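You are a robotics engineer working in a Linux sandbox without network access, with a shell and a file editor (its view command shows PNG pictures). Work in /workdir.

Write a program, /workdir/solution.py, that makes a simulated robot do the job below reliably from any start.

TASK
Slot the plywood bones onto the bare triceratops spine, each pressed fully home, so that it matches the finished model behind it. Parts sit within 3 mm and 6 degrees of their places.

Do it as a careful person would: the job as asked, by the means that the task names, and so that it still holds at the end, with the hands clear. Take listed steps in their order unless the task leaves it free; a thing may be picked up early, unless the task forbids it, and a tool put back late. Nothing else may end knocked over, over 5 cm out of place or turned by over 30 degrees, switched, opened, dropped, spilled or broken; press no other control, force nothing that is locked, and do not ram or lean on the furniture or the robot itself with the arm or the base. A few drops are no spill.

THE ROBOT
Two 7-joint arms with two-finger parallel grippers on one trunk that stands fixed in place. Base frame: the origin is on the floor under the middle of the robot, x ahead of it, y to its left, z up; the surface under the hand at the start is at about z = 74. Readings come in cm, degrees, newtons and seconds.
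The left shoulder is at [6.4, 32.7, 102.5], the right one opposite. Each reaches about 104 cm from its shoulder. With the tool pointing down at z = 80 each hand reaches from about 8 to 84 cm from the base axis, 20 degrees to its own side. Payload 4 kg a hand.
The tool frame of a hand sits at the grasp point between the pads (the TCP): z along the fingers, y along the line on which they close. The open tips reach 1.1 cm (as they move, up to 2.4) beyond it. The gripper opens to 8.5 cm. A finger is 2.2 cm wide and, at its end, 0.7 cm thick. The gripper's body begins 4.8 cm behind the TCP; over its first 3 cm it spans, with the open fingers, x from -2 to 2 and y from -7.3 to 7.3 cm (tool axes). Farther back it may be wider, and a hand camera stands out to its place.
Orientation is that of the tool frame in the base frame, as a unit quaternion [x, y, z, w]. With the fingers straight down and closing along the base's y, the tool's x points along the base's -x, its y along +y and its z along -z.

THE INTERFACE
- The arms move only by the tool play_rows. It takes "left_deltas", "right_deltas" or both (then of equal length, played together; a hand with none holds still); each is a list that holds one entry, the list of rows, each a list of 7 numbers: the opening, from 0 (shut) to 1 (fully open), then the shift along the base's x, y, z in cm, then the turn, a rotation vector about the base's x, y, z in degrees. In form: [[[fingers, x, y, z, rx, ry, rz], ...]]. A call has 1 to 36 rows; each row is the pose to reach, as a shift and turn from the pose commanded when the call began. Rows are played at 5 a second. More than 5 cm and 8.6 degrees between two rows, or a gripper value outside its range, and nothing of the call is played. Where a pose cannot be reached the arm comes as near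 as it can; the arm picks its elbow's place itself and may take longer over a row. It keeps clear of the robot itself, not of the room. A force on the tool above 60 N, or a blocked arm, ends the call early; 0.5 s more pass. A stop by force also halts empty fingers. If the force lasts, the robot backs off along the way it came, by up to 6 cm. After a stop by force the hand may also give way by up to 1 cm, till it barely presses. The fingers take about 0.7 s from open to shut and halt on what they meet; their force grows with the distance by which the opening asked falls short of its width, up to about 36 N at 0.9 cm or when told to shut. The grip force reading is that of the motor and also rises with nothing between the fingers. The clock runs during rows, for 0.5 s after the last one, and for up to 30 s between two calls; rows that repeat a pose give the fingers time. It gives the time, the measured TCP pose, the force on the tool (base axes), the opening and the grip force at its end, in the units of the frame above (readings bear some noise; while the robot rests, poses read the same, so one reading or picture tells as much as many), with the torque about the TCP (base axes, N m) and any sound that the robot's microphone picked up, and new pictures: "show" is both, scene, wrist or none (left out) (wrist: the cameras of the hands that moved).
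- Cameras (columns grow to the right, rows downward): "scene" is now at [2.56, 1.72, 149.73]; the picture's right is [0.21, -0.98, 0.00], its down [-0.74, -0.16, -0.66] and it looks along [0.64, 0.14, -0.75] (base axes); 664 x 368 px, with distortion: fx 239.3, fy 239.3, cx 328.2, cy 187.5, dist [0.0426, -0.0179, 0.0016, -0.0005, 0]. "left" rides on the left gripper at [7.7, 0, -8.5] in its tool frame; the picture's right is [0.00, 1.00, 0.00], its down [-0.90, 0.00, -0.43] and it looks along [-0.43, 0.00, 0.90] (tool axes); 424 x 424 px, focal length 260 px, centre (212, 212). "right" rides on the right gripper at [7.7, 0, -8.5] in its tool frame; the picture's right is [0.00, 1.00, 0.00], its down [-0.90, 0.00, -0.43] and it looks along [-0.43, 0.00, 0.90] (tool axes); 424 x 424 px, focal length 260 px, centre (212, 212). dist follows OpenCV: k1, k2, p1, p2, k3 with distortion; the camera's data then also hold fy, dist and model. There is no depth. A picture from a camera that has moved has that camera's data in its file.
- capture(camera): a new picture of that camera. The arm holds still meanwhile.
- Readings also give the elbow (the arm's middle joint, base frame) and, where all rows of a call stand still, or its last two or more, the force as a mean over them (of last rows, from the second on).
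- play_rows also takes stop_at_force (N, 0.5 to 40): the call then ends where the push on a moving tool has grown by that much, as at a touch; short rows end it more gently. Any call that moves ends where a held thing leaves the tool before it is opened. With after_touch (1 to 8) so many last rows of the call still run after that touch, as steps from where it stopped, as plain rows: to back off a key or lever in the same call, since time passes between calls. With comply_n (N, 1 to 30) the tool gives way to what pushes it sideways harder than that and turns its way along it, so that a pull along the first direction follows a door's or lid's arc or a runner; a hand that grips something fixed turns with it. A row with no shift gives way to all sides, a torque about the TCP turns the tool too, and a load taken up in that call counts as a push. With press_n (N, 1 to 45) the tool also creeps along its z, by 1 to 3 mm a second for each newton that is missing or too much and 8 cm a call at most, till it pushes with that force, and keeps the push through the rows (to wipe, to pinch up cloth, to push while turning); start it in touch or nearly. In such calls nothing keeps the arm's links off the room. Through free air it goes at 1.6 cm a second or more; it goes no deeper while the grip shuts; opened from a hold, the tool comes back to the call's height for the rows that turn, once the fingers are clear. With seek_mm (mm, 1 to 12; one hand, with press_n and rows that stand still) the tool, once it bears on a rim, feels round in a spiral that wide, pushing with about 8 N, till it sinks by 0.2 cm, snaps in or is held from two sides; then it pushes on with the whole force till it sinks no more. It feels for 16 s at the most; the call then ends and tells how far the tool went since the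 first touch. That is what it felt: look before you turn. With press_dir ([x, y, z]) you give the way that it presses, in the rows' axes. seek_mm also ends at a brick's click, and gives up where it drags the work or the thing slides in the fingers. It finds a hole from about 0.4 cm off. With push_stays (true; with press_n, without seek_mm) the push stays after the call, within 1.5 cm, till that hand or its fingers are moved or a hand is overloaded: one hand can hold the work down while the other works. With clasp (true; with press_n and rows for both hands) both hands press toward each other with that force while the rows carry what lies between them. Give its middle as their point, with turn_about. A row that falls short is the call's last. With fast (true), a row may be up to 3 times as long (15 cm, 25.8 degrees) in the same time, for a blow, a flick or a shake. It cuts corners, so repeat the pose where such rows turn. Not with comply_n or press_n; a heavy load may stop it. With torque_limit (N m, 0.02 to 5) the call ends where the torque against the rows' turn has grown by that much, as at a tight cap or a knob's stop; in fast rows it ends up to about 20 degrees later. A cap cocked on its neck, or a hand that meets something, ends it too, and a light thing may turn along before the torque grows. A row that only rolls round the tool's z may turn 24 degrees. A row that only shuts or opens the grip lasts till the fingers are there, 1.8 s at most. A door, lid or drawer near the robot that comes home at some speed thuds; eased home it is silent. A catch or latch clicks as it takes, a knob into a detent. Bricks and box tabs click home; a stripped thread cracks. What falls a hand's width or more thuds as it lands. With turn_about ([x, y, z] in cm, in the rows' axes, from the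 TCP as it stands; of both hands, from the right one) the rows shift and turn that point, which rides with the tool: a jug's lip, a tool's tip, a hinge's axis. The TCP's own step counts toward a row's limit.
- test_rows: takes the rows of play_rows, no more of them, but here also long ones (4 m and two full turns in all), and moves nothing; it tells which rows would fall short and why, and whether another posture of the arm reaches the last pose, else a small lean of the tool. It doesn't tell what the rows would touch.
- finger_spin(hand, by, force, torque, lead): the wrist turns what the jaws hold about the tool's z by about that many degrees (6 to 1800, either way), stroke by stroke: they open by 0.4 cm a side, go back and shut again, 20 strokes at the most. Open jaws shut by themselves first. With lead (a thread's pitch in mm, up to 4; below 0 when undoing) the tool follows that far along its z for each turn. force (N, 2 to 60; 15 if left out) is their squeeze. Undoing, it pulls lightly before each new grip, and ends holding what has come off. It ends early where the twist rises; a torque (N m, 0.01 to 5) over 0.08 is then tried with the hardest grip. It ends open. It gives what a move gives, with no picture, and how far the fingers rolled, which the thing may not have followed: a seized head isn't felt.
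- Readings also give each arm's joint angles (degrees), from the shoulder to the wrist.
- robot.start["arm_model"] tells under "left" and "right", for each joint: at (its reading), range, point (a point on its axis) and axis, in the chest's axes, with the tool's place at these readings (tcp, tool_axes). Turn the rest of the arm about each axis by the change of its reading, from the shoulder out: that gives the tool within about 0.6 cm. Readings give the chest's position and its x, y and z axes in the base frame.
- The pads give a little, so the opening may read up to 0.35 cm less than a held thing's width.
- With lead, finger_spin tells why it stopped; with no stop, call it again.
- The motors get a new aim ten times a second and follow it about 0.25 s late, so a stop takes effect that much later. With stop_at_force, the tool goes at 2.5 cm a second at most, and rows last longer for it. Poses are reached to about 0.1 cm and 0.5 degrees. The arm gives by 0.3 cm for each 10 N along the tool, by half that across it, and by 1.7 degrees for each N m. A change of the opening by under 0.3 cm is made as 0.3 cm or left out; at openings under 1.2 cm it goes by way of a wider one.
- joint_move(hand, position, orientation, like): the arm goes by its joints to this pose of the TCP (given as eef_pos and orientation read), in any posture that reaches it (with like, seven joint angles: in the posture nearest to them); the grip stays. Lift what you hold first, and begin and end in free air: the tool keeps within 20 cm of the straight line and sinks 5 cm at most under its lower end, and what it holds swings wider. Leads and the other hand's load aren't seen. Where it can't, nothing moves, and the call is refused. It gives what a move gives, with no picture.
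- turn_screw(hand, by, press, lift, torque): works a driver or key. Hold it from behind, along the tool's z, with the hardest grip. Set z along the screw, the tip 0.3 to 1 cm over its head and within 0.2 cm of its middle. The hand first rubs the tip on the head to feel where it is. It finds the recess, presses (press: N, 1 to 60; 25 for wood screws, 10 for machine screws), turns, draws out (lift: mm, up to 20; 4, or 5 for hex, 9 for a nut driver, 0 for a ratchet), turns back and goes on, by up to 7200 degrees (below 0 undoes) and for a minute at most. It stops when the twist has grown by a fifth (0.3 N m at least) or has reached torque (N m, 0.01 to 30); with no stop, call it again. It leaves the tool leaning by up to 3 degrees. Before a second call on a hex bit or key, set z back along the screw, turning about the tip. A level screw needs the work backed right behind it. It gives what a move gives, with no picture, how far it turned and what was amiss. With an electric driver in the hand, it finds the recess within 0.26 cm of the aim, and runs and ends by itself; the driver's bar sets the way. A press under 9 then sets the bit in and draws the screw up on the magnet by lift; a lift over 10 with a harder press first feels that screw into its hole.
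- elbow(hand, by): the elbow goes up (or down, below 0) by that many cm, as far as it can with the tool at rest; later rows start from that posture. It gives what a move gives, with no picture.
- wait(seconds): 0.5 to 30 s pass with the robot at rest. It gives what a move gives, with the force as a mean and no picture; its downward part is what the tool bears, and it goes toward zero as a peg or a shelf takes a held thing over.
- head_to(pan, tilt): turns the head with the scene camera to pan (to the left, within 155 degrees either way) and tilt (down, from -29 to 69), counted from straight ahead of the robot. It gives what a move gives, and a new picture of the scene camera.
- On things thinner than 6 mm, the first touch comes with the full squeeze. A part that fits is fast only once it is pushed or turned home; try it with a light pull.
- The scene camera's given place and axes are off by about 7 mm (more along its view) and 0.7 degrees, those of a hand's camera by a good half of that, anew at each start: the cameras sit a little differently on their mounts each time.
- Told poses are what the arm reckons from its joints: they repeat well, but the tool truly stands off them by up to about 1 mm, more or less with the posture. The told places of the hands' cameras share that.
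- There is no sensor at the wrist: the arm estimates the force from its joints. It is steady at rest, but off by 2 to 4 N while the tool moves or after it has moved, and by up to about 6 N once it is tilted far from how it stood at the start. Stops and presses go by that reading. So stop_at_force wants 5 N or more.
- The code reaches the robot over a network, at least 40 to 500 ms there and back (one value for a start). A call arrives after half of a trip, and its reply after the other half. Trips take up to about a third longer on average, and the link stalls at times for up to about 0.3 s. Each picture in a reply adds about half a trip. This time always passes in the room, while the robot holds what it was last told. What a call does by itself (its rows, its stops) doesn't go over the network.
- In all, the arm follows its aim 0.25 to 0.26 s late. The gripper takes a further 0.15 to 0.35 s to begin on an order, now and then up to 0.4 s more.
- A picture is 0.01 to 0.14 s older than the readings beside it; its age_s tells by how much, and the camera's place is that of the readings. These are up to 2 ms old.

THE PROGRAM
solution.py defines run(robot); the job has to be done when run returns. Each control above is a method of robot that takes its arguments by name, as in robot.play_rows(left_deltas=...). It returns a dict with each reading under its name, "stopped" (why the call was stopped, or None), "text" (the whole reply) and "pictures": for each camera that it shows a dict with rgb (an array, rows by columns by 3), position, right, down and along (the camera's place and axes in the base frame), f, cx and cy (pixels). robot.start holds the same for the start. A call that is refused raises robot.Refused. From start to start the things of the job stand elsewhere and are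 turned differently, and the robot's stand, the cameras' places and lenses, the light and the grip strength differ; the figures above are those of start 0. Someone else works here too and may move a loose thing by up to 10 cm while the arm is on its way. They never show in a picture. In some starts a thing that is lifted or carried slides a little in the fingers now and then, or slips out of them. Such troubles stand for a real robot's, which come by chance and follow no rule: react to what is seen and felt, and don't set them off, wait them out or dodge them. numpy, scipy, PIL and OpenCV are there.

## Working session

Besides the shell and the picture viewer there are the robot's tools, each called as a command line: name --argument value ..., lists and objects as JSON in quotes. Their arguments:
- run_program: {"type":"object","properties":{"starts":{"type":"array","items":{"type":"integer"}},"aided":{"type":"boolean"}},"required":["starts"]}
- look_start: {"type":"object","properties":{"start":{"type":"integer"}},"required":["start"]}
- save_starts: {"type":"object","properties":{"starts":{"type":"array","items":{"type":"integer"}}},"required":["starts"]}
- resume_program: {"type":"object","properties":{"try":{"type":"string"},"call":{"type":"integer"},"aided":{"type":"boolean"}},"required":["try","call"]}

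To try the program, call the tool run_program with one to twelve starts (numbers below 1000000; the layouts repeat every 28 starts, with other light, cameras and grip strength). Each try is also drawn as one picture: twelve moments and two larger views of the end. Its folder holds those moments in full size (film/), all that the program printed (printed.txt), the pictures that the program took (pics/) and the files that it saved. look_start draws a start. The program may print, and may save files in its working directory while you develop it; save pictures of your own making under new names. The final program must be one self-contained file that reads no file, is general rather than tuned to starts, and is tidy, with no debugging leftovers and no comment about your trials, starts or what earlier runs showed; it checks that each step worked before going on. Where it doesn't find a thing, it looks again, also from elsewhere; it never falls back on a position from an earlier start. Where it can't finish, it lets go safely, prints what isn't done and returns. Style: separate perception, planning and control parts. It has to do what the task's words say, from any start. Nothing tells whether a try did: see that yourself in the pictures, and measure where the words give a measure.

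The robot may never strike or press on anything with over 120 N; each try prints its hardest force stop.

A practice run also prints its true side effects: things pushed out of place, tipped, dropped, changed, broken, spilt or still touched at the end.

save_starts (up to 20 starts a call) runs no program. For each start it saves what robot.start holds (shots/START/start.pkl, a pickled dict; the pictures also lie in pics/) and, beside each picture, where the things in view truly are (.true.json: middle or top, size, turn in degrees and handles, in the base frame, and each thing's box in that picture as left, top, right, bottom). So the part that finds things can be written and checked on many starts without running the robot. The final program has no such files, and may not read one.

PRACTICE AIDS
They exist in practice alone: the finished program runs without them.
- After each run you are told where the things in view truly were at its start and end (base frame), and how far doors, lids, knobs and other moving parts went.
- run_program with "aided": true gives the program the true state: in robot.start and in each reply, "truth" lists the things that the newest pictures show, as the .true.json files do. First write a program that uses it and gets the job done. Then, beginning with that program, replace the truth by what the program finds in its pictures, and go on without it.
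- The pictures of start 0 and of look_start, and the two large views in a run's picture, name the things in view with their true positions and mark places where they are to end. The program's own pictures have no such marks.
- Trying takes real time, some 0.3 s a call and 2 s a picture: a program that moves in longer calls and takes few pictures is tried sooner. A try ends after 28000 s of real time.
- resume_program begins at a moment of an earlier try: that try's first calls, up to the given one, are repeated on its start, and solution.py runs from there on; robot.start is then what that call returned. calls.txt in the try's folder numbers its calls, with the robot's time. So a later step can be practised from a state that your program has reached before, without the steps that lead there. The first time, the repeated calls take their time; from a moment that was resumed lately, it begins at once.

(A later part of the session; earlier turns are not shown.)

```bash
cd /workdir && cat src/36_strays* src/40_planning*
```

```text
# How each colour looks beside the table's, as (log red/green, log blue/green, log brightness):
# its middle, how far light and shade move it either way, and its scatter.
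LOOKS = {"rim": ((0.34, -0.42, -0.3), (0.07, -0.12, -0.3), (0.045, 0.07, 0.22)),
         "brown": ((0.41, -0.5, -0.12), (0.08, -0.09, -0.38), (0.04, 0.05, 0.2)),
         "pale": ((0.05, -0.19, 0.5), (0.08, -0.15, -0.37), (0.035, 0.05, 0.22)),
         "yellow": ((0.21, -0.95, 0.25), (0.08, -0.18, -0.35), (0.06, 0.12, 0.28)),
         "orange": ((0.53, -0.65, 0.0), (0.17, -0.15, -0.45), (0.06, 0.1, 0.24)),
         "green": ((-0.26, -0.55, 0.1), (0.04, -0.1, -0.5), (0.1, 0.11, 0.3)),
         "blue": ((-0.36, 0.33, 0.0), (0.14, -0.09, -0.3), (0.1, 0.1, 0.38))}
SCATTER = {"table": (0.03, 0.035, 0.25), "wood": (0.04, 0.05, 0.2), "grey": (0.04, 0.06, 1), "ply": (0.07, 0.1, 0.35)}
STRAY_PLAY = (1, 1, 1, 15, 15, 15)
STRAY_STEPS = (7, 5, 4, 3, 2, 2)


def nearest_shade(shade, colour):
    """The shade of that colour which comes nearest to this one."""
    middle, way, scatter = (np.array(values, np.float32) for values in LOOKS[colour])
    share = ((shade - middle) / scatter ** 2) @ way / ((way / scatter) ** 2).sum()
    return middle + np.clip(share, -1, 1)[..., None] * way


def colour_cost(shade, colour):
    scatter = np.float32(LOOKS[colour][2])
    return (((shade - nearest_shade(shade, colour)) / scatter) ** 2).sum(2) + 2 * np.log(scatter.prod()) + 1.5


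class Clue:
    """For each pixel of a view, how strongly it speaks for (1) or against (-1) a stray piece."""

    def __init__(self, world, view, piece):
        self.view, bodies = view, [body for body in world.bodies() if body is not piece]
        labels, nearness = (image[1::FINE, 1::FINE] for image in render(view, bodies))
        pixels = np.stack(np.meshgrid(*map(np.arange, view.mask.shape[::-1])), -1)
        rays = np.insert((pixels - view.centre) / view.focal, 2, 1, -1) @ view.pose[:3, :3].T
        to_table = (view.pose[2, 3] - TABLE_HEIGHT) / np.maximum(-rays[..., 2], 1e-3)
        self.depth = np.minimum(to_table, 1 / np.maximum(nearness, 1e-4)).astype(np.float32)
        counts = (view.mask > 0) & ((labels > 0) | (world.inside_table(view.pose[:3, 3] + rays * to_table[..., None]) > 1.5))

        expected, scatter = np.zeros_like(view.shade), np.zeros_like(view.shade) + np.float32(SCATTER["table"])
        for label in np.unique(labels[counts]):
            here = labels == label
            shade, plate = np.median(view.shade[here & counts], 0), bodies[(int(label) - 1) // FACES].plate
            if label and plate.colour in LOOKS:
                expected[here] = nearest_shade(shade, plate.rim if label % FACES else plate.colour)
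                scatter[here] = SCATTER["ply"]
            else:
                expected[here], scatter[here] = shade, SCATTER[plate.colour if label else "table"]
        near = np.ones((5, 5), np.uint8)
        scatter = cv2.dilate(scatter, near)
        off = view.shade - np.clip(view.shade, cv2.erode(expected, near), cv2.dilate(expected, near))
        usual = np.minimum(((off / scatter) ** 2).sum(2), 16) + 2 * np.log(scatter.prod(2))
        face, rim = (np.clip((usual - colour_cost(view.shade, colour)) / 6, -1, 1) for colour in (piece.plate.colour, "rim"))
        self.map = (np.maximum(face, np.minimum(rim, 0.3)) * counts).astype(np.float32)

    def at(self, points, blur):
        """What the view says of these points; nothing where they are hidden."""
        rows = points.reshape(-1, points.shape[-2], 3)
        hidden = transform(inverse(self.view.pose), rows)[..., 2] > self.view.sample(self.depth, rows) + 0.6
        return (self.view.sample(cv2.GaussianBlur(self.map, (0, 0), blur), rows) * ~hidden).reshape(points.shape[:-1])


def lattice(low, high, step):
    return np.stack(np.meshgrid(*(np.arange(a, b + step / 2, step) for a, b in zip(low, high)), indexing="ij"), -1)


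def likely_places(world, clues, lost_at):
    """The few places over the table to which the clues point most."""
    points = lattice((*world.table_top.min(0), TABLE_HEIGHT + 0.6), (*world.table_top.max(0), TABLE_HEIGHT + 15), 0.8)
    said = np.array([clue.at(points, 1.0) for clue in clues])
    total = said.sum(0).clip(0)
    agreed = (2 * total / np.maximum(np.abs(said).sum(0), 1) - 1).clip(0) * total * said.max(0) ** 2
    score = gaussian_filter(agreed, 2, mode="constant")
    score /= 1 + np.linalg.norm(points[..., :2] - lost_at[:2], axis=-1) / 25
    for _ in range(3):
        best = np.unravel_index(score.argmax(), score.shape)
        if score[best] > 0.01:
            yield points[best]
        score[np.linalg.norm(points - points[best], axis=-1) < 6] = 0


@functools.cache
def attitudes(symmetric):
    """Rotations that cover all the ways in which a plate may lie, in groups with the same normal."""
    groups = []
    for slope in np.arange(0, 91 if symmetric else 181, 15):
        for side in np.linspace(0, 360, int(24 * np.sin(np.radians(slope))) + 1, endpoint=False):
            tipped = turn(UP * side) @ turn((90 + slope, 0, 0))
            groups.append([tipped @ turn((0, spin, 0)) for spin in range(0, 360, 12)])
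    return np.array(groups)


def stray_guesses(world, clues, piece, place):
    """The poses near a place in which a piece best covers what the clues show, the best first."""
    step, reach, pad = 0.4, 11, 14
    points = lattice(place - step * (reach + pad), place + step * (reach + pad), step)
    buried = world.above_ground(points) < -0.2
    volumes = np.array([np.where(buried, -1, clue.at(points, 1.5)) for clue in clues], np.float32)
    sights = np.array([unit(place - clue.view.pose[:3, 3]) for clue in clues])
    spots = np.insert(piece.plate.inner_points(0.55), 1, 0, 1) - piece.plate.middle

    def weights(axes):
        return np.abs(sights @ axes[:, 1]).astype(np.float32) + 0.15

    def score(frame):
        cells = ((transform(frame, spots) - points[0, 0, 0]) / step).T
        return weights(frame[:3, :3]) @ [map_coordinates(volume, cells, order=1).mean() for volume in volumes]

    rough = []
    for group in attitudes(piece.kind not in CARRIERS):
        windows = np.lib.stride_tricks.sliding_window_view(np.tensordot(weights(group[0]), volumes, 1), (2 * reach + 1,) * 3)
        for axes in group:
            sums = windows[tuple((np.round(spots @ axes.T / step).astype(int) + pad).T)].sum(0)
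            best = np.array(np.unravel_index(sums.argmax(), sums.shape))
            rough.append((sums.max(), pose(points[tuple(best + pad)], axes)))
    guesses = []
    for frame in distinct(piece.kind, rough, 16):
        for size in (1, 1, 0.5, 0.5, 0.25):
            for move in np.vstack([np.eye(6), -np.eye(6)]) * size:
                frame = max(frame, frame @ pose(0.3 * move[:3], turn(6 * move[3:])), key=score)
        guesses.append((score(frame), frame))
    return [(score(frame), frame @ pose(-piece.plate.middle)) for frame in distinct(piece.kind, guesses, 5)]


def distinct(kind, rated, count):
    """The best of the rated poses that are not alike."""
    kept = []
    for _, frame in sorted(rated, key=lambda entry: -entry[0]):
        if len(kept) == count:
            break
        if not any(np.all(np.array(separation(same, old)) < (1, 22)) for old in kept for same in equivalents(kind, frame)):
            kept.append(frame)
    return kept


def locate_stray(world, piece, views, lost_at, usual):
    """Puts a stray piece where the views most suggest that it lies. Returns how well they bear that out.

    usual are poses into which it may have dropped straight down.
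    """
    clues = [Clue(world, view, piece) for view in views]

    def scenes(guess):
        piece.link.pose = guess
        for view in views:
            view.slack.pose = np.eye(4)
        return [(view.around(transform(guess, piece.plate.middle), 8), world.bodies()) for view in views]

    def fitted(guess):
        found = fit(scenes(guess), {piece.link: STRAY_PLAY, **{view.slack: PAIR_PLAY for view in views}}, STRAY_STEPS)
        seen = sum(edges.agreement().sum() for edges in found if edges.body is piece)
        return seen * support(found, [piece]), support(found, [piece]), piece.link.pose

    def glance(guess):
        return support([edges for scene in scenes(guess) for edges in match(*scene, 3)], [piece])

    rough = [guess for place in likely_places(world, clues, lost_at) for guess in stray_guesses(world, clues, piece, place)]
    best = 0, 0, piece.link.pose
    for guess in distinct(piece.kind, rough, 7) + usual:
        if best[1] < 0.62:
            best = max(best, fitted(guess), key=lambda entry: entry[0])
    if piece.kind == "frill" and 0.2 < best[1] < 0.62:
        middle = transform(best[2], piece.plate.middle)
        spun = [turned_about(best[2], best[2][:3, 1] * angle, middle) for angle in range(15, 360, 15)]
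        best = max(best, *map(fitted, sorted(spun, key=glance)[-3:]), key=lambda entry: entry[0])
    _, rating, piece.link.pose = best
    return rating
# ======================================================================================
# Planning: postures, paths, viewpoints and grasps
# ======================================================================================

POINTING_DOWN = np.diag([1.0, -1.0, -1.0])
CEILING = TABLE_HEIGHT + 17.5
PICK_GAP, RELEASE_GAP = 2.0, 1.5
LOW_HOVER = JOINT_OVERLAP + 0.5
PARK_POSTURE = (-33, 5, 0, 100, 0, 75, 0)
ARM_CLEARANCE = 2.0
MOST_SLIDE = 4.2
AWKWARD, IMPOSSIBLE = 3.2, 30


def tool_axes(yaw, lean=(0, 0, 0)):
    return turn(lean) @ turn(UP * yaw) @ POINTING_DOWN


def yaw_and_lean(tool):
    along = tool[:3, 2]
    axis = np.cross(-UP, along)
    lean = unit(axis) * np.degrees(np.arctan2(np.linalg.norm(axis), -along[2]))
    return bearing(turn(-lean) @ tool[:3, 0]), lean


def signed_angle(a, b, axis):
    return np.degrees(np.arctan2(np.cross(a, b) @ axis, a @ b))


class ArmModel:
    """An arm with its elbow up, for judging which tool poses suit it."""

    def __init__(self, start, hand):
        model = start["arm_model"][hand]
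        points = np.array(model["point"] + [model["tcp"]], float)
        self.upper, self.fore, self.hand = np.linalg.norm(np.diff(points[[1, 3, 5, 7]], axis=0), axis=1)
        self.shoulder = np.array(start["chest position"]) + (*points[0, :2], points[1, 2])
        self.reach = self.upper + self.fore - 0.6
        outward = np.copysign(PARK_POSTURE[0], self.shoulder[1])
        self.park = pose(self.shoulder + turn(UP * outward) @ (35, 0, 2.5), tool_axes(outward))

    def wrist(self, tool):
        return tool[:3, 3] - self.hand * tool[:3, 2]

    def stretch(self, tool):
        return np.linalg.norm(self.wrist(tool) - self.shoulder)

    def heading(self, point):
        return bearing(point - self.shoulder)

    def elbow(self, tool):
        line = self.wrist(tool) - self.shoulder
        span = min(np.linalg.norm(line), self.reach)
        along, line = (span ** 2 + self.upper ** 2 - self.fore ** 2) / (2 * span), unit(line)
        return self.shoulder + along * line + np.sqrt(max(self.upper ** 2 - along ** 2, 0)) * unit(UP - line[2] * line)

    def wrist_angles(self, tool):
        """The forearm's twist, the wrist's bend and the hand's roll."""
        wrist = self.wrist(tool)
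        forearm = unit(wrist - self.elbow(tool))
        hinge = unit(np.cross(forearm, tool[:3, 2]))
        return (signed_angle(unit(np.cross(UP, wrist - self.shoulder)), hinge, forearm),
                signed_angle(forearm, tool[:3, 2], hinge), signed_angle(-hinge, tool[:3, 1], tool[:3, 2]))

    def strain(self, tool):
        """0 for an easy pose, more toward the arm's limits, and infinite beyond them."""
        stretch = self.stretch(tool)
        if not 31 < stretch <= self.reach or np.linalg.norm(self.wrist(tool)[:2]) < 29:
            return np.inf
        twist, bend, roll = np.abs(self.wrist_angles(tool))
        if twist > 100 or not 12 < bend < 112 or roll > 152:
            return np.inf
        excess = [(stretch - self.reach + 4) / 4, (38 - stretch) / 7, (twist - 60) / 40, (30 - bend) / 18,
                  (bend - 100) / 12, (roll - 95) / 57]
        return float(np.sum(np.maximum(excess, 0) ** 2))

    def eased(self, tool, pivot, slack=0.0):
        """The pose, leaned about a pivot as little as brings it within reach."""
        axis = unit(np.cross(self.wrist(tool) - pivot, self.shoulder - self.wrist(tool)))
        for angle in np.arange(0, 45, 0.5):
            leaned = turned_about(tool, axis * angle, pivot)
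            if self.stretch(leaned) <= self.reach - slack:
                break
        return leaned

    def spheres(self, tool):
        """The arm and hand as centres and radii."""
        elbow, wrist = self.elbow(tool), self.wrist(tool)
        hand = transform(tool, [(0, 0, -24), (0, 0, -17), (5, 0, -15), (0, 0, -9), (7.5, 0, -10), (0, 3.5, -5),
                                (0, -3.5, -5), (0, 0, 0)])
        centres = np.vstack([np.linspace(self.shoulder, elbow, 7), np.linspace(elbow, wrist, 6), hand])
        return centres, np.r_[[6.5] * 7, [5.5] * 6, 5, 5, 5, 6, 3.5, 3.5, 3.5, 4]


def sphere_gap(first, second):
    distances = np.linalg.norm(first[0][:, None] - second[0], axis=2)
    return (distances - first[1][:, None] - second[1]).min()


def cloud(bodies):
    return np.vstack([transform(body.pose, body.plate.cloud) for body in bodies] + [np.zeros((0, 3))])


def line_path(model, start, goal, pivot):
    """Closely spaced poses from start to goal, turning the way that the wrist can.

    pivot is a point of the tool; the tool leans about it where the arm would not reach.
    """
    (yaw, lean), (last_yaw, last_lean) = yaw_and_lean(start), yaw_and_lean(goal)
    first, last = transform(start, pivot), transform(goal, pivot)
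    slack = min(model.reach - max(model.stretch(start), model.stretch(goal)), 1.0)
    spacing, options = np.clip(np.linalg.norm(last - first) / 12, 0.25, 0.74), []
    for swing in wrapped(last_yaw - yaw) * np.ones(2) - (0, np.copysign(360, wrapped(last_yaw - yaw))):
        count = int(max(np.linalg.norm(last - first) / spacing, np.hypot(swing, np.linalg.norm(last_lean - lean)) / 1.8)) + 1
        path = []
        for share in np.arange(1, count + 1) / count:
            point = first + share * (last - first)
            axes = tool_axes(yaw + share * swing, lean + share * (last_lean - lean))
            path.append(model.eased(pose(point - axes @ pivot, axes), point, min(slack, 1.0) - 0.01))
        rolls = np.unwrap([model.wrist_angles(tool)[2] for tool in [start] + path[::-5][::-1]], period=360)
        options.append((np.abs(rolls).max(), path))
        if options[0][0] < 165:
            break
    return min(options, key=lambda option: option[0])[1]


def thinned(start, path, stride):
    """As few of the poses as leave no step longer than the stride or wider than a row allows."""
    kept = [start]
    for tool, following in zip(path, path[1:] + [None]):
        if following is None or np.any(np.array(separation(kept[-1], following)) > (stride, 7.5)):
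            kept.append(tool)
    return kept[1:]


def load_points(world, arm):
    """The corners of what a hand holds, in the tool's frame; the fingertips if it is empty."""
    return np.vstack([UP * tip_reach(PLY)] + [transform(piece.link.pose, piece.plate.points) for piece in world.on(arm)])


def raised(world, arm, tool, ceiling=CEILING):
    """The pose straight above this one at which the hand and its load clear everything."""
    load = load_points(world, arm)
    lowest = min(hand_shape(arm.gap).lowest(tool), transform(tool, load)[:, 2].min())
    tool = shifted(tool, UP * max(ceiling - lowest, 0))
    return arm.model.eased(tool, transform(tool, far_end(load)))


def far_end(load):
    return load[load[:, 2] > load[:, 2].max() - 1].mean(0)


def route(world, arm, start, goal):
    """Paths up from the start, across, and down to the goal or to the ceiling over it."""
    pivot, shape = far_end(load_points(world, arm)), hand_shape(arm.gap)
    tall = cloud(world.model.fixed if world.model.found else [])
    for ceiling in CEILING + np.array([0, 5, 10]):
        stops = [start, raised(world, arm, start, ceiling), raised(world, arm, goal, ceiling), raised(world, arm, goal)]
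        legs = [line_path(arm.model, a, b, pivot) for a, b in zip(stops, stops[1:]) if max(separation(a, b)) > 0.02]
        if all(shape.clearance(tool, tall) > 2 for tool in sum(legs, [])[::3]):
            break
    return legs


def descent(world, arm, goal):
    """Paths to the point over a goal at the tool's present height, and straight down from there."""
    pivot = far_end(load_points(world, arm))
    above = shifted(goal, UP * (transform(arm.aim, pivot) - transform(goal, pivot))[2])
    above = arm.model.eased(above, transform(above, pivot))
    return [line_path(arm.model, a, b, pivot) for a, b in ((arm.aim, above), (above, goal))]


def arm_gap(model, legs, spheres):
    """How near an arm comes to the other's spheres along these paths."""
    return min([sphere_gap(model.spheres(tool), spheres) for tool in sum(legs, [])[::-2]], default=np.inf)


def vantage(world, arm, target, distances, preference, obstacles=()):
    """The best viewpoint that an arm can get to and away from, or None.

    obstacles are the other arm's spheres as it stands, and as it is going to stand.
    """
    things = cloud([body for body in world.bodies() if body not in world.on(arm)])
    model, shape = arm.model, hand_shape(arm.gap)
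    free = (tool for tool in viewpoints(model, target, distances, preference, arm.aim)
            if shape.lowest(tool) >= CEILING and shape.clearance(tool, things) > 2.5
            and all(arm_gap(model, [[tool]], spheres) > ARM_CLEARANCE + 1.5 for spheres in obstacles))
    for tool in itertools.islice(free, 25):
        there_and_back = route(world, arm, arm.aim, tool) + route(world, arm, tool, model.park)
        if all(arm_gap(model, there_and_back, spheres) > ARM_CLEARANCE for spheres in obstacles[:1]):
            return tool
    return None


def viewpoints(model, target, distances, preference, near):
    """Tool poses whose camera looks at the target, the best and nearest first.

    preference(direction, tool) rates a direction of view; less is better.
    """
    leans = [np.zeros(3)] + [angle * turn(UP * side)[0] for angle in (12, 24, 34, 44) for side in range(0, 360, 30)]
    rated = []
    for yaw, lean in itertools.product(range(0, 360, 15), leans):
        axes = tool_axes(yaw, lean)
        direction = axes @ CAMERA_AXES[:, 2]
        for rank, distance in enumerate(distances):
            tool = pose(target - distance * direction - axes @ CAMERA_PLACE, axes)
            cost = preference(direction, tool)
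            if cost < np.inf:
                way = np.linalg.norm(tool[:3, 3] - near[:3, 3]) / 150 + np.linalg.norm(axes - near[:3, :3]) / 8
                rated.append((cost + model.strain(tool) + 0.3 * rank + np.linalg.norm(lean) / 200 + way, tool))
    return [tool for cost, tool in sorted(rated, key=lambda entry: entry[0]) if cost < np.inf]


def facing(normal, elevation):
    """Prefers views of a face with that normal from about that many degrees above."""
    def preference(direction, _):
        squareness, steepness = abs(unit(direction[:2]) @ normal[:2]), np.degrees(np.arcsin(-direction[2]))
        if squareness < 0.55 or abs(steepness - elevation) > 16:
            return np.inf
        return 5 * (1 - min(squareness, 0.92)) ** 2 + ((steepness - elevation) / 16) ** 2
    return preference


def anywhere(direction, _):
    """Prefers flat views, from any side."""
    return 3 * direction[2] ** 2


def along(wanted):
    """Prefers views in about that direction."""
    def preference(direction, _):
        return np.inf if direction @ wanted < 0.9 else 40 * (1 - direction @ wanted)
    return preference


def from_above(model, roll):
    """Prefers steep views with the hand rolled by that much."""
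    def preference(direction, tool):
        return np.inf if direction[2] > -0.7 else ((model.wrist_angles(tool)[2] - roll) / 25) ** 2
    return preference


def pad_area(plate, tool):
    """How much of the plate lies between the pads, with the tool's pose given in the plate's frame."""
    local = transform(inverse(tool), plate.dots)
    beyond = local[:, 2] - tip_reach(PLY)
    return np.sum((np.abs(local[:, 0]) < 1.1) & (beyond < 0) & (beyond > -3.8)) * DOT_SPACING ** 2


def pinch(tip, tilt, camera_side):
    """The tool's pose, in a plate's frame, with the fingertips at that point of its faces."""
    axes = turn((0, tilt, 0)) @ tool_axes(90 - 90 * camera_side)
    return pose(np.asarray(tip) - tip_reach(PLY) * axes[:, 2], axes)


@functools.cache
def face_grasps(kind, tilt, camera_side):
    """Ways to pinch a piece from above, as (weakness, tool in the piece's frame); the firmest first."""
    plate, grasps = SHAPES[kind], []
    if kind in CARRIERS:
        x, z = SLOT_ENDS[kind]
        for aside, above in itertools.product(np.arange(1.5, 3.7, 0.25), np.arange(-1.6, 1.0, 0.35)):
            tool = pinch((x - np.sign(x) * aside, 0, z + above), tilt, camera_side)
            grasps.append((pad_area(plate, tool), 0.3 * (aside - 1.5), tool))
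    else:
        forward = turn((0, tilt, 0)) @ -UP
        for depth in (1.8, 1.3, 0.8) if kind == "frill" else (0.9, 0.7, 0.5, 0.3):
            tool = pinch(UP * (plate.high[2] - 0.8) + depth * forward, tilt, camera_side)
            grasps.append((pad_area(plate, tool), 0, tool))
    ample = 5.0 if kind in CARRIERS else 2.5
    rated = [(lever + 3 * max(1 - area / ample, 0) ** 2 - area / 100, tool) for area, lever, tool in grasps if area > 1.2]
    return sorted(rated, key=lambda entry: entry[0])


def surroundings(bodies, frame):
    """Bodies as seen from a frame, in a form that can be a key."""
    return tuple((body.plate, tuple(np.round(inverse(frame) @ body.pose, 2).ravel())) for body in bodies)


@functools.lru_cache(64)
def surrounding_cloud(around):
    return np.vstack([transform(np.reshape(frame, (4, 4)), plate.cloud) for plate, frame in around])


@functools.cache
def fitting_grasp(kind, tilt, camera_side, at_start, at_seat):
    """The firmest grasp that leaves the fingers room in both surroundings, or None."""
    for weakness, tool in face_grasps(kind, tilt, camera_side):
        if (hand_shape(RELEASE_GAP).clearance(tool, surrounding_cloud(at_seat)) > 0.22
                and hand_shape(PICK_GAP).clearance(tool, surrounding_cloud(at_start)) > 0.3):
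            return weakness, tool
    return None


class Transfer:
    """A way to take a piece to its seat: which arm, and the tool in the piece's frame."""

    def __init__(self, piece, arm, grasp, seat, cost):
        self.piece, self.arm, self.grasp, self.seat, self.cost = piece, arm, grasp, seat, cost


def work_strain(model, tool, rise):
    """The strain of working at a pose and straight above it."""
    strain = model.strain(tool)
    return max(strain, model.strain(shifted(tool, UP * rise))) if strain < np.inf else strain


def has_room(world, tool, board):
    """Whether a hand at work on one board keeps clear of what stands on the others."""
    others = cloud([body for each in world.boards if each is not board for body in world.group(each)])
    return hand_shape(PICK_GAP).clearance(tool, others) > 0.8


def plan_transfer(world, arms, piece, seat):
    """The easiest way to take a piece from where it stands to its seat, or None."""
    start, spine, best = piece.pose, world.spine.link.pose, None
    at_start = surroundings([body for body in world.group(piece.carrier) if body is not piece], start)
    ends = [(end, surroundings(world.group(world.spine), spine @ end)) for end in equivalents(piece.kind, seat)]
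    for tilt, side in itertools.product(sorted(range(-45, 46, 5), key=abs), (1, -1)):
        leaning = (tilt / 22) ** 2 + abs(tilt) / 60 + 0.3 * (tilt * side > 0)
        for end, at_seat in ends:
            fitting = (best is None or leaning < best.cost) and fitting_grasp(piece.kind, tilt, side, at_start, at_seat)
            for arm in arms if fitting else ():
                weakness, grasp = fitting
                pick, place = start @ grasp, spine @ end @ grasp
                cost = (leaning + weakness + work_strain(arm.model, pick, HOLDER_DEPTH + 0.4)
                        + work_strain(arm.model, place, LOW_HOVER))
                if (cost < (best.cost if best else np.inf)
                        and has_room(world, pick, piece.carrier) and has_room(world, place, world.spine)):
                    best = Transfer(piece, arm, grasp, end, cost)
    return best


def plan_step(world, arms, kind, seat):
    """The easiest transfer of any piece of that kind from a holder, or None."""
    plans = [plan_transfer(world, arms, piece, seat) for piece in world.pieces
             if piece.kind == kind and piece.carrier in world.holders]
    return min(filter(None, plans), key=lambda plan: plan.cost, default=None)


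def outlook(world, arms, steps, chosen=None):
    """What the steps (or the chosen ones among them) would cost, done one after another."""
    before = [(piece, piece.carrier, piece.link.pose) for piece in world.pieces]
    costs = {}
    for index, (kind, seat) in enumerate(steps):
        stock = [piece for piece in world.pieces if piece.kind == kind and piece.carrier in world.holders]
        plan = None
        if stock and (chosen is None or index in chosen):
            plan = plan_step(world, arms, kind, seat)
            costs[index] = plan.cost if plan else IMPOSSIBLE
        if stock:
            (plan.piece if plan else stock[0]).put(world.spine, plan.seat if plan else seat)
    for piece, carrier, frame in before:
        piece.put(carrier, frame)
    return costs


def slide_goals(world, board):
    """Poses near a board's own place to which it can be slid without touching another."""
    others = cKDTree(cloud([body for each in world.boards if each is not board for body in each.fixed[:2]])[:, :2])
    footprint = transform(board.fixed[0].chain[1].pose, board.fixed[0].plate.cloud)
    for direction, angle in itertools.product(range(90, 271, 30), (0, -20, 20)):
        goal = shifted(board.origin @ pose(yaw=angle), MOST_SLIDE * turn(UP * direction)[:, 0])
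        points = transform(goal, footprint)
        if others.query(points[:, :2])[0].min() > 3 and world.inside_table(points).min() > 3:
            yield goal


def handles(world, board):
    """Tool poses, in a board's frame, that pinch something by which it can be slid."""
    for tilt, side in itertools.product((0, -10, 10, -20, 20, -30, 30), (1, -1)):
        if board is world.spine:
            yield from (pinch((x, 0, z), tilt, side) for x, z in ((0, 10.4), (-2.8, 10.5), (-12.8, 8.6), (11.3, 8.2)))
        else:
            yield from (piece.link.pose @ tool for piece in world.on(board) for _, tool in face_grasps(piece.kind, tilt, side)[:1])


def plan_handle(world, arms, board, goal):
    """The arm and handle with which to slide a board to that pose, or None."""
    options = [(work_strain(arm.model, board.link.pose @ handle, 2) + work_strain(arm.model, goal @ handle, 2)
                + np.linalg.norm(handle[:2, 3]) / 6 + 6 * (1 + handle[2, 2]), arm, handle)
               for handle in handles(world, board) for arm in arms]
    own = transform(inverse(board.link.pose), cloud(world.group(board)))
    for cost, arm, handle in sorted(options, key=lambda option: option[0]):
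        if (cost < np.inf and hand_shape(PICK_GAP).clearance(handle, own) > 0.35
                and all(has_room(world, place @ handle, board) for place in (board.link.pose, goal))):
            return arm, handle
    return None


def plan_slide(world, arms, steps):
    """Where a step is out of easy reach: (board, goal, arm, handle) of a slide that helps, or None."""
    costs = outlook(world, arms, steps)
    hard = [index for index, cost in costs.items() if cost > AWKWARD]
    if not hard:
        return None

    def cost_with(board, goal, chosen=None):
        was, board.link.pose = board.link.pose, goal
        total = sum(outlook(world, arms, steps, chosen).values())
        board.link.pose = was
        return total + separation(board.origin, goal)[1] / 40

    kinds = {steps[index][0] for index in hard}
    boards = [world.spine] + [board for board in world.holders if any(piece.kind in kinds for piece in world.on(board))]
    slides = sorted(((board, goal) for board in boards for goal in slide_goals(world, board)),
                    key=lambda slide: cost_with(*slide, hard))
    for total, board, goal in sorted(((cost_with(*slide), *slide) for slide in slides[:5]), key=lambda entry: entry[0]):
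        handle = total < sum(costs.values()) - 2 and plan_handle(world, arms, board, goal)
        if handle:
            return board, goal, *handle
    return None
```

```bash
cd /workdir && cat src/45_regrasping* src/50_control*
```

```text
# ======================================================================================
# Planning for a piece that lies loose: picking it up and passing it from hand to hand
# ======================================================================================

PLATE_NORMAL = np.array([0.0, 1.0, 0.0])
HAND_OVER_COST = 1.5


class Grasp:
    """The tool's pose in a piece's frame, and the width between the pads."""

    def __init__(self, tool, width=PLY, weakness=0.0):
        self.tool, self.width, self.weakness = tool, width, weakness
        self.gap = min(width + PICK_GAP - PLY, FULL_GAP)


def tool_at(tip, forward, closing, width):
    return pose(tip - tip_reach(width) * forward, np.array([np.cross(closing, forward), closing, forward]).T)


def edge_contact(along, aside, half):
    """Where pads of that half width meet an outline from both sides, and how badly they sit."""
    def extremes(width):
        return np.array([along[np.abs(aside) < width].min(), along[np.abs(aside) < width].max()])

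    ends = extremes(half)
    touches = [aside[(np.abs(aside) < half) & (np.abs(along - end) < 0.07)] for end in ends]
    skew = max(max(map(min, touches)) - min(map(max, touches)), 0) / (ends[1] - ends[0] + 0.1)
    slope = np.abs(extremes(half + 0.4) - ends).max() / 0.4
    flaw = 3 * skew + 2 * slope + 0.4 * max(1 - max(map(np.ptp, touches)), 0)
    return ends, flaw if skew < 0.25 and slope < 0.45 else np.inf


@functools.cache
def all_grasps(kind):
    """Ways to hold a piece by its faces from any side, or by two edges."""
    plate, grasps = SHAPES[kind], []
    border = np.insert(np.linspace(plate.border, np.roll(plate.border, -1, 0), 3, endpoint=False).reshape(-1, 2), 1, 0, 1)
    for angle in range(0, 360, 10):
        way = turn(PLATE_NORMAL * angle) @ UP
        side = np.cross(PLATE_NORMAL, way)
        along, across = border @ way, border @ side
        for offset in np.arange(across.min() + 0.3, across.max() - 0.2, 0.5):
            ends, flaw = edge_contact(along, across - offset, 1.1)
            for depth in (1.2, 2.2, 3.3) * (angle % 20 == 0):
                tool = tool_at(offset * side + (ends[0] + depth) * way, way, PLATE_NORMAL, PLY)
                area = pad_area(plate, tool)
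                grasps += [Grasp(tool @ pose(yaw=roll), PLY, 2 * max(1 - area / 3.5, 0) ** 2) for roll in (0, 180) if area > 1]
            narrow_ends, narrow_flaw = edge_contact(along, across - offset, 0.4)
            width = ends[1] - ends[0]
            if flaw == np.inf or not 1.2 < width < FULL_GAP - 1.2:
                continue
            leans = range(-60, 61, 15) if narrow_flaw < np.inf and np.abs(narrow_ends - ends).max() < 0.2 else [0]
            for face, lean, beyond in itertools.product((1, -1), leans, (1.0, 0.4, 0, -0.2)):
                forward = turn(way * lean) @ (face * PLATE_NORMAL)
                corner = 1.1 * np.sign(lean) * unit(face * PLATE_NORMAL - forward * (face * forward[1]))
                tip = offset * side + ends.mean() * way + face * (PLY / 2 + beyond) * PLATE_NORMAL
                tip += -abs(np.sign(lean)) * np.sign(lean) * corner * min(abs(lean) / 30, 1)
                tip -= face * PLATE_NORMAL * (face * tip[1] + 1.1 * abs(np.sin(np.radians(lean))) - PLY / 2 - beyond)
                weakness = flaw + abs(offset - plate.dots.mean(0) @ side) / 10 + (lean / (30 + 40 * max(beyond, 0))) ** 2 \
                    + 0.2 * (beyond < 0.2) + 0.8 * (beyond < 0)
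                grasps.append(Grasp(tool_at(tip, forward, way, width), width, weakness))
    return grasps


def seat_cost(world, arm, piece, grasp, seat):
    """How hard it is to seat a piece with that grasp, and the pose in which to do so."""
    local = transform(inverse(grasp.tool), piece.plate.dots)
    pads = piece.plate.dots[(np.abs(local[:, 0]) < 1.1) & (np.abs(local[:, 2] - tip_reach(PLY) + 1.9) < 1.9)]
    tilt = np.degrees(np.arccos(np.clip(-grasp.tool[2, 2], -1, 1)))
    if grasp.width > PLY or tilt > 52 or len(pads) * DOT_SPACING ** 2 < 0.6:
        return np.inf, seat
    lever = abs(pads[:, 0].mean() - SLOT_ENDS[piece.kind][0]) - (1.5 if piece.kind in CARRIERS else 0.2)
    if lever > (2.2 if piece.kind in CARRIERS else 1.0):
        return np.inf, seat
    cost = (tilt / 22) ** 2 + tilt / 60 + 0.5 * max(lever, 0) + 3 * max(1 - len(pads) * DOT_SPACING ** 2 / 3, 0) ** 2
    options = [(np.inf, seat)]
    for end in equivalents(piece.kind, seat):
        seated = world.spine.link.pose @ end
        strain = work_strain(arm.model, seated @ grasp.tool, LOW_HOVER)
        if strain < np.inf:
            around = surrounding_cloud(surroundings(world.group(world.spine), seated))
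            if hand_shape(RELEASE_GAP).clearance(grasp.tool, around) > 0.1 and has_room(world, seated @ grasp.tool, world.spine):
                options.append((cost + strain, end))
    return min(options, key=lambda option: option[0])


def seating_grasps(world, arm, piece, seat):
    """Grasps with which an arm can seat a piece, as (cost, grasp); the best first."""
    rated = []
    for tilt, side in itertools.product(range(-45, 46, 5), (1, -1)):
        arounds = [surrounding_cloud(surroundings(world.group(world.spine), world.spine.link.pose @ end))
                   for end in equivalents(piece.kind, seat)]
        roomy = (Grasp(tool) for _, tool in face_grasps(piece.kind, tilt, side)
                 if min(hand_shape(RELEASE_GAP).clearance(tool, around) for around in arounds) > 0.28)
        rated += [(seat_cost(world, arm, piece, grasp, seat)[0], grasp) for grasp in itertools.islice(roomy, 1)]
    return sorted((entry for entry in rated if entry[0] < np.inf), key=lambda entry: entry[0])


def hands_fit(given, taken):
    """Whether one hand can come and take a piece, and the other then let go and leave."""
    if given.tool[:3, 2] @ taken.tool[:3, 2] > 0.55:
        return False
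    for back, (moving, still) in itertools.product((0, 2, 4.5), ((taken, given), (given, taken))):
        tool = moving.tool @ pose((0, 0, -back))
        for gap in (moving.gap, moving.width)[:2 - bool(back)]:
            if hand_shape(still.width).clearance(still.tool, transform(tool, hand_shape(gap).cloud)) < 0.45:
                return False
    return True


def meeting(world, holds):
    """(strain, pose of the piece) at which the two (arm, grasp) can both hold it."""
    (_, left), (_, right) = sorted(holds, key=lambda hold: HANDS.index(hold[0].hand))
    across = unit(right.tool[:3, 2] - left.tool[:3, 2])
    forward = left.tool[:3, 2] + right.tool[:3, 2]
    forward = unit(forward if np.linalg.norm(forward) > 0.1 else np.cross(across, (1, 2, 3)))
    own = pose((left.tool[:3, 3] + right.tool[:3, 3]) / 2, np.array([forward, across, np.cross(forward, across)]).T)
    nearest = np.clip(world.table_top[:, 0].min() + 24, 46, 54)
    best = np.inf, None
    for pitch, roll, yaw in itertools.product(range(-180, 180, 20), (0, -20, 20), (0, -25, 25)):
        frame = pose((nearest, 0, 0), turn(UP * yaw) @ turn((roll, 0, 0)) @ turn((0, pitch, 0))) @ inverse(own)
        if max((frame @ grasp.tool)[2, 2] for _, grasp in holds) < 0.2:
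            lowest = min(frame[2, 3] - 8, *(hand_shape(grasp.gap).lowest(frame @ grasp.tool) for _, grasp in holds))
            frame = shifted(frame, UP * (CEILING + 0.5 - lowest))
            strain = (abs(roll) + abs(yaw)) / 200
            for (arm, grasp), back in itertools.product(holds, (0, 14)):
                strain += arm.model.strain(frame @ grasp.tool @ pose((0, 0, -back))) / 2 if strain < best[0] else 0
            if strain < best[0]:
                best = strain, frame
    return best


class Relay:
    """Finds the hand-overs after which some hand can seat a piece."""

    def __init__(self, world, arms, piece, seat):
        self.world, self.arms, self.piece, self.seat = world, arms, piece, seat
        self.finals = {arm: seating_grasps(world, arm, piece, seat) for arm in arms}

    def first_of(self, arm, held, options, limit):
        """The cheapest of the (cost, grasp) that the other arm can take over: (cost, grasp, meeting)."""
        other, best, tried = self.arms[1 - self.arms.index(arm)], (limit, None, None), 0
        for cost, grasp in options:
            if cost + HAND_OVER_COST >= best[0] - 0.3 or tried == 6:
                break
            if hands_fit(held, grasp):
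                strain, frame = meeting(self.world, ((arm, held), (other, grasp)))
                best, tried = min(best, (cost + HAND_OVER_COST + strain, grasp, frame), key=lambda entry: entry[0]), tried + 1
        return best

    def plan(self, arm, held, limit=IMPOSSIBLE, twice=True):
        """(cost, grasp for the other hand, where they meet); no grasp where this hand is to keep the piece."""
        other = self.arms[1 - self.arms.index(arm)]
        best = min(seat_cost(self.world, arm, self.piece, held, self.seat)[0], limit), None, None
        best = min(best, self.first_of(arm, held, self.finals[other], best[0]), key=lambda entry: entry[0])
        if twice and self.finals[arm] and best[0] > self.finals[arm][0][0] + 2 * HAND_OVER_COST + 1.5:
            wanted = self.finals[arm][0][1].tool[:3, 2]
            between = sorted(all_grasps(self.piece.kind),
                             key=lambda grasp: grasp.weakness + sum(max(grasp.tool[:3, 2] @ way + 0.2, 0) for way in (wanted, held.tool[:3, 2])))
            usable = (grasp for grasp in between[:600:3] if hands_fit(held, grasp) and any(hands_fit(grasp, final) for _, final in self.finals[arm][:4]))
            options = [(grasp.weakness + self.first_of(other, grasp, self.finals[arm], best[0])[0], grasp)
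                       for grasp in itertools.islice(usable, 6)]
            best = min(best, self.first_of(arm, held, sorted(options, key=lambda entry: entry[0]), best[0]), key=lambda entry: entry[0])
        return best


def sweep(shift, height):
    """The shifts along a move and a rise after it."""
    return np.vstack([np.linspace(0, shift, int(np.linalg.norm(shift) / 0.4) + 2),
                      np.linspace(shift, shift + UP * height, int(height / 0.4) + 2)])


class Clutter:
    """What stands around a loose piece."""

    def __init__(self, world, piece):
        self.world, self.piece, self.middle = world, piece, transform(piece.pose, piece.plate.middle)
        ground = world.ground()
        plywood, blocks = cloud([body for body in world.bodies() if body not in ground + [piece]]), cloud(ground)
        self.plywood, self.blocks = (points[np.linalg.norm(points - self.middle, axis=1) < 38] for points in (plywood, blocks))
        self.own = cloud([piece])
        self.rise = max(self.plywood[:, 2].max(initial=TABLE_HEIGHT + 3), self.middle[2] + 3) - self.own[:, 2].min()
        self.rise = min(self.rise, CEILING - self.own[:, 2].min())

    def clear(self, gap, tool, shifts, also=()):
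        """Whether the hand touches nothing at these shifts from a pose; its tips may rest on the ground."""
        shape = hand_shape(gap)
        if self.world.above_ground(transform(tool, shape.corners) + shifts[:, None, None]).min() < -0.06:
            return False
        return all(shape.clearance(shifted(tool, shift), points) > margin
                   for shift in shifts for points, margin in ((self.plywood, 0.2), (self.blocks, -0.06), *also))

    def exits(self):
        """Moves that free the piece for a rise, as (cost, shift); the best first."""
        frame, rated = self.piece.pose, []
        near = self.plywood[np.linalg.norm((self.plywood - self.middle)[:, :2], axis=1) < 17]
        ways = [turn(UP * side) @ (np.cos(slope), 0, np.sin(slope)) for side in range(0, 360, 20) for slope in (0.1, 0.5, 1.0)]
        ways += [sign * axis for axis in frame[:3, :3].T for sign in (1, -1) if sign * axis[2] > 0.05]
        for shift in [np.zeros(3)] + [way * length for way in ways for length in (1.5, 3, 5.5, 9)]:
            shifts = sweep(shift, self.rise)
            close = near[np.linalg.norm(np.cross(near - self.middle - shift / 2, UP), axis=1) < 6 + np.linalg.norm(shift) / 2]
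            room = self.piece.plate.distances(transform(inverse(frame), close - shifts[:, None])).min(1, initial=1)
            room = np.minimum(room, self.world.above_ground(self.own[::4] + shifts[:, None]).min(1))
            rubbing = np.clip(min(room[0], 0) - 0.06 - room, 0, None).sum() * 3
            rated.append((rubbing + np.clip(0.3 - room, 0, 0.3).sum() / 10 + np.linalg.norm(shift) / 15, shift))
        return sorted(rated, key=lambda entry: entry[0])


class Pickup:
    """A way to lift a loose piece: the tool comes down over entry, goes on to tool, and leaves by exit."""

    def __init__(self, arm, grasp, tool, entry, leave, cost):
        self.arm, self.grasp, self.tool, self.entry, self.leave, self.cost = arm, grasp, tool, entry, leave, cost


def plan_pickup(world, arms, piece, seat, failed):
    """The best way to lift a loose piece so that it can be seated, or None. failed are tool poses to shun."""
    clutter, relay, frame = Clutter(world, piece), Relay(world, arms, piece, seat), piece.pose
    exits = [entry for entry in clutter.exits() if entry[0] < 4]
    direct = [(arm, grasp, cost) for arm in arms for cost, grasp in relay.finals[arm]]
    others = [(arm, grasp, grasp.weakness + HAND_OVER_COST + relay.finals[other][0][0] if relay.finals[other] else 6 + grasp.weakness)
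              for arm, other in (arms, arms[::-1]) for grasp in all_grasps(piece.kind)]
    candidates = []
    for arm, grasp, cost in direct + others:
        tool = frame @ grasp.tool
        if tool[2, 2] < -0.3 and hand_shape(grasp.width).lowest(tool) > TABLE_HEIGHT - 0.06:
            own = work_strain(arm.model, tool, 3) + 1 + tool[2, 2] + 1.5 * sum(np.all(np.array(separation(tool, old)) < (1.5, 25)) for old in failed)
            candidates.append((own + cost, own, arm, grasp, tool))
    best, tried, still = None, 0, np.zeros((1, 3))
    for hope, own, arm, grasp, tool in sorted(candidates, key=lambda entry: entry[0]):
        if hope > (best.cost - 0.5 if best else IMPOSSIBLE) or tried == 12:
            break
        if not (clutter.clear(grasp.gap, tool, still) and clutter.clear(grasp.width, tool, still)):
            continue

        def passable(gap, shift, also=()):
            return (work_strain(arm.model, shifted(tool, shift), 3) < np.inf
                    and clutter.clear(gap, tool, sweep(shift, clutter.rise + 2)[::2], also))
        entry = next((shift for shift in np.outer((2.5, 0, 5, 9), -tool[:3, 2]) if passable(grasp.gap, shift, [(clutter.own, 0.3)])), None)
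        ways = exits[:5] + [(cost, shift) for cost, shift in exits[5:] if unit(shift) @ tool[:3, 2] < -0.75][:5]
        leave = entry is not None and next(((cost, shift) for cost, shift in ways if passable(grasp.width, shift)), None)
        if leave:
            tried, limit = tried + 1, best.cost if best else IMPOSSIBLE
            cost = own + grasp.weakness + leave[0]
            cost += relay.plan(arm, grasp, limit - cost, twice=tried < 4 or not best)[0]
            if cost < limit - 1e-6:
                best = Pickup(arm, grasp, tool, entry, leave[1], cost)
    return best
# ======================================================================================
# Control: moving an arm, gripping and pressing
# ======================================================================================

MOST_ROWS = 36
TOUCH = 8
MOST_PUSH = 50


class Rig:
    """The robot and its latest readings."""

    def __init__(self, robot):
        self.robot, self.reading = robot, dict(robot.start)

    def call(self, name, **arguments):
        reply = getattr(self.robot, name)(**arguments)
        self.reading.update(reply)
        return reply


class Arm:
    """One arm. aim is the pose that it was last told; link is where its tool is."""

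    def __init__(self, rig, hand):
        self.rig, self.hand, self.found = rig, hand, True
        self.model = ArmModel(rig.robot.start, hand)
        self.bias, self.gap = np.zeros(3), FULL_GAP
        self.aim = self.tool
        self.link, self.mount = Link(self.aim), Link()
        self.calibrated = False

    def read(self, name):
        return np.array(self.rig.reading[f"{self.hand}_{name}"], float)

    @property
    def tool(self):
        return pose(self.read("eef_pos") + self.bias, Rotation.from_quat(self.read("orientation")).as_matrix())

    @property
    def holding(self):
        return abs(self.read("finger_gap") - PLY) < 0.25 and self.read("grasp_force") > 10

    def picture(self):
        """A picture from the hand's camera, whose told place also gives the tool's pose more finely."""
        picture = self.rig.call("capture", camera=self.hand)["pictures"][self.hand]
        self.link.pose = camera_pose(picture) @ inverse(CAMERA)
        self.bias += 0.4 * (self.link.pose[:3, 3] - self.tool[:3, 3])
        step = 0.35 * deviation(self.aim, self.link.pose)
        self.aim = self.aim @ pose(step[:3], turn(step[3:]))
        return picture

    def play(self, poses, **options):
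        """Plays the poses as rows. Tells whether all of them ran."""
        while poses:
            turns = [turn_vector(tool[:3, :3] @ self.aim[:3, :3].T) for tool in poses[:MOST_ROWS]]
            turns = list(itertools.takewhile(lambda vector: np.linalg.norm(vector) < 150, turns))
            rows = [np.r_[self.gap / FULL_GAP, tool[:3, 3] - self.aim[:3, 3], vector].tolist()
                    for tool, vector in zip(poses, turns)]
            reply = self.rig.call("play_rows", **{f"{self.hand}_deltas": [rows]}, **options)
            self.link.pose = self.tool
            if reply["stopped"]:
                self.aim = self.tool
                return False
            self.aim, poses = poses[len(rows) - 1], poses[len(rows):]
        return True

    def follow(self, legs, stride=4.0, **options):
        """Follows paths one after another, pausing at the corners. Tells whether it arrived."""
        poses = []
        for leg in legs:
            poses += thinned(poses[-1] if poses else self.aim, leg, stride) + leg[-1:]
        self.play(poses + poses[-1:], **options)
        if np.any(np.array(separation(self.tool, poses[-1])) > (0.4, 2.0)):
            self.aim = self.tool
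            return False
        return True

    def line(self, goal):
        return [line_path(self.model, self.aim, goal, np.zeros(3))]

    def feel(self, legs, force=TOUCH):
        """Follows paths slowly, stopping at a touch. Tells whether it arrived."""
        return self.follow(legs, 0.8, stop_at_force=force)

    def grip(self, gap):
        self.gap = gap
        self.play([self.aim] * 2)

    def unwind(self, goal, posture):
        """Goes by the joints to a pose, in that posture. Tells whether it could."""
        try:
            self.rig.call("joint_move", hand=self.hand, position=goal[:3, 3].tolist(), like=list(posture),
                          orientation=Rotation.from_matrix(goal[:3, :3]).as_quat().tolist())
        except self.rig.robot.Refused:
            return False
        self.aim = self.link.pose = self.tool
        return True

    def press(self, idle):
        """Pushes down harder and harder, giving way sideways. Tells whether something snapped home.

        idle is the force that the arm reads when it touches nothing.
        """
        for _ in range(10):
            force = self.read("contact_force") - idle
            if force[2] > MOST_PUSH - 3 or not self.holding:
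                break
            step = np.r_[np.clip(0.012 * force[:2], -0.1, 0.1), -0.5]
            ran = self.play([shifted(self.aim, step * share) for share in (0.5, 1)])
            if "snap" in self.rig.reading["text"]:
                return True
            if not ran:
                break
        return False

    def relax(self):
        """Takes the push off without moving what is held."""
        self.play(self.line(self.tool)[0])
```

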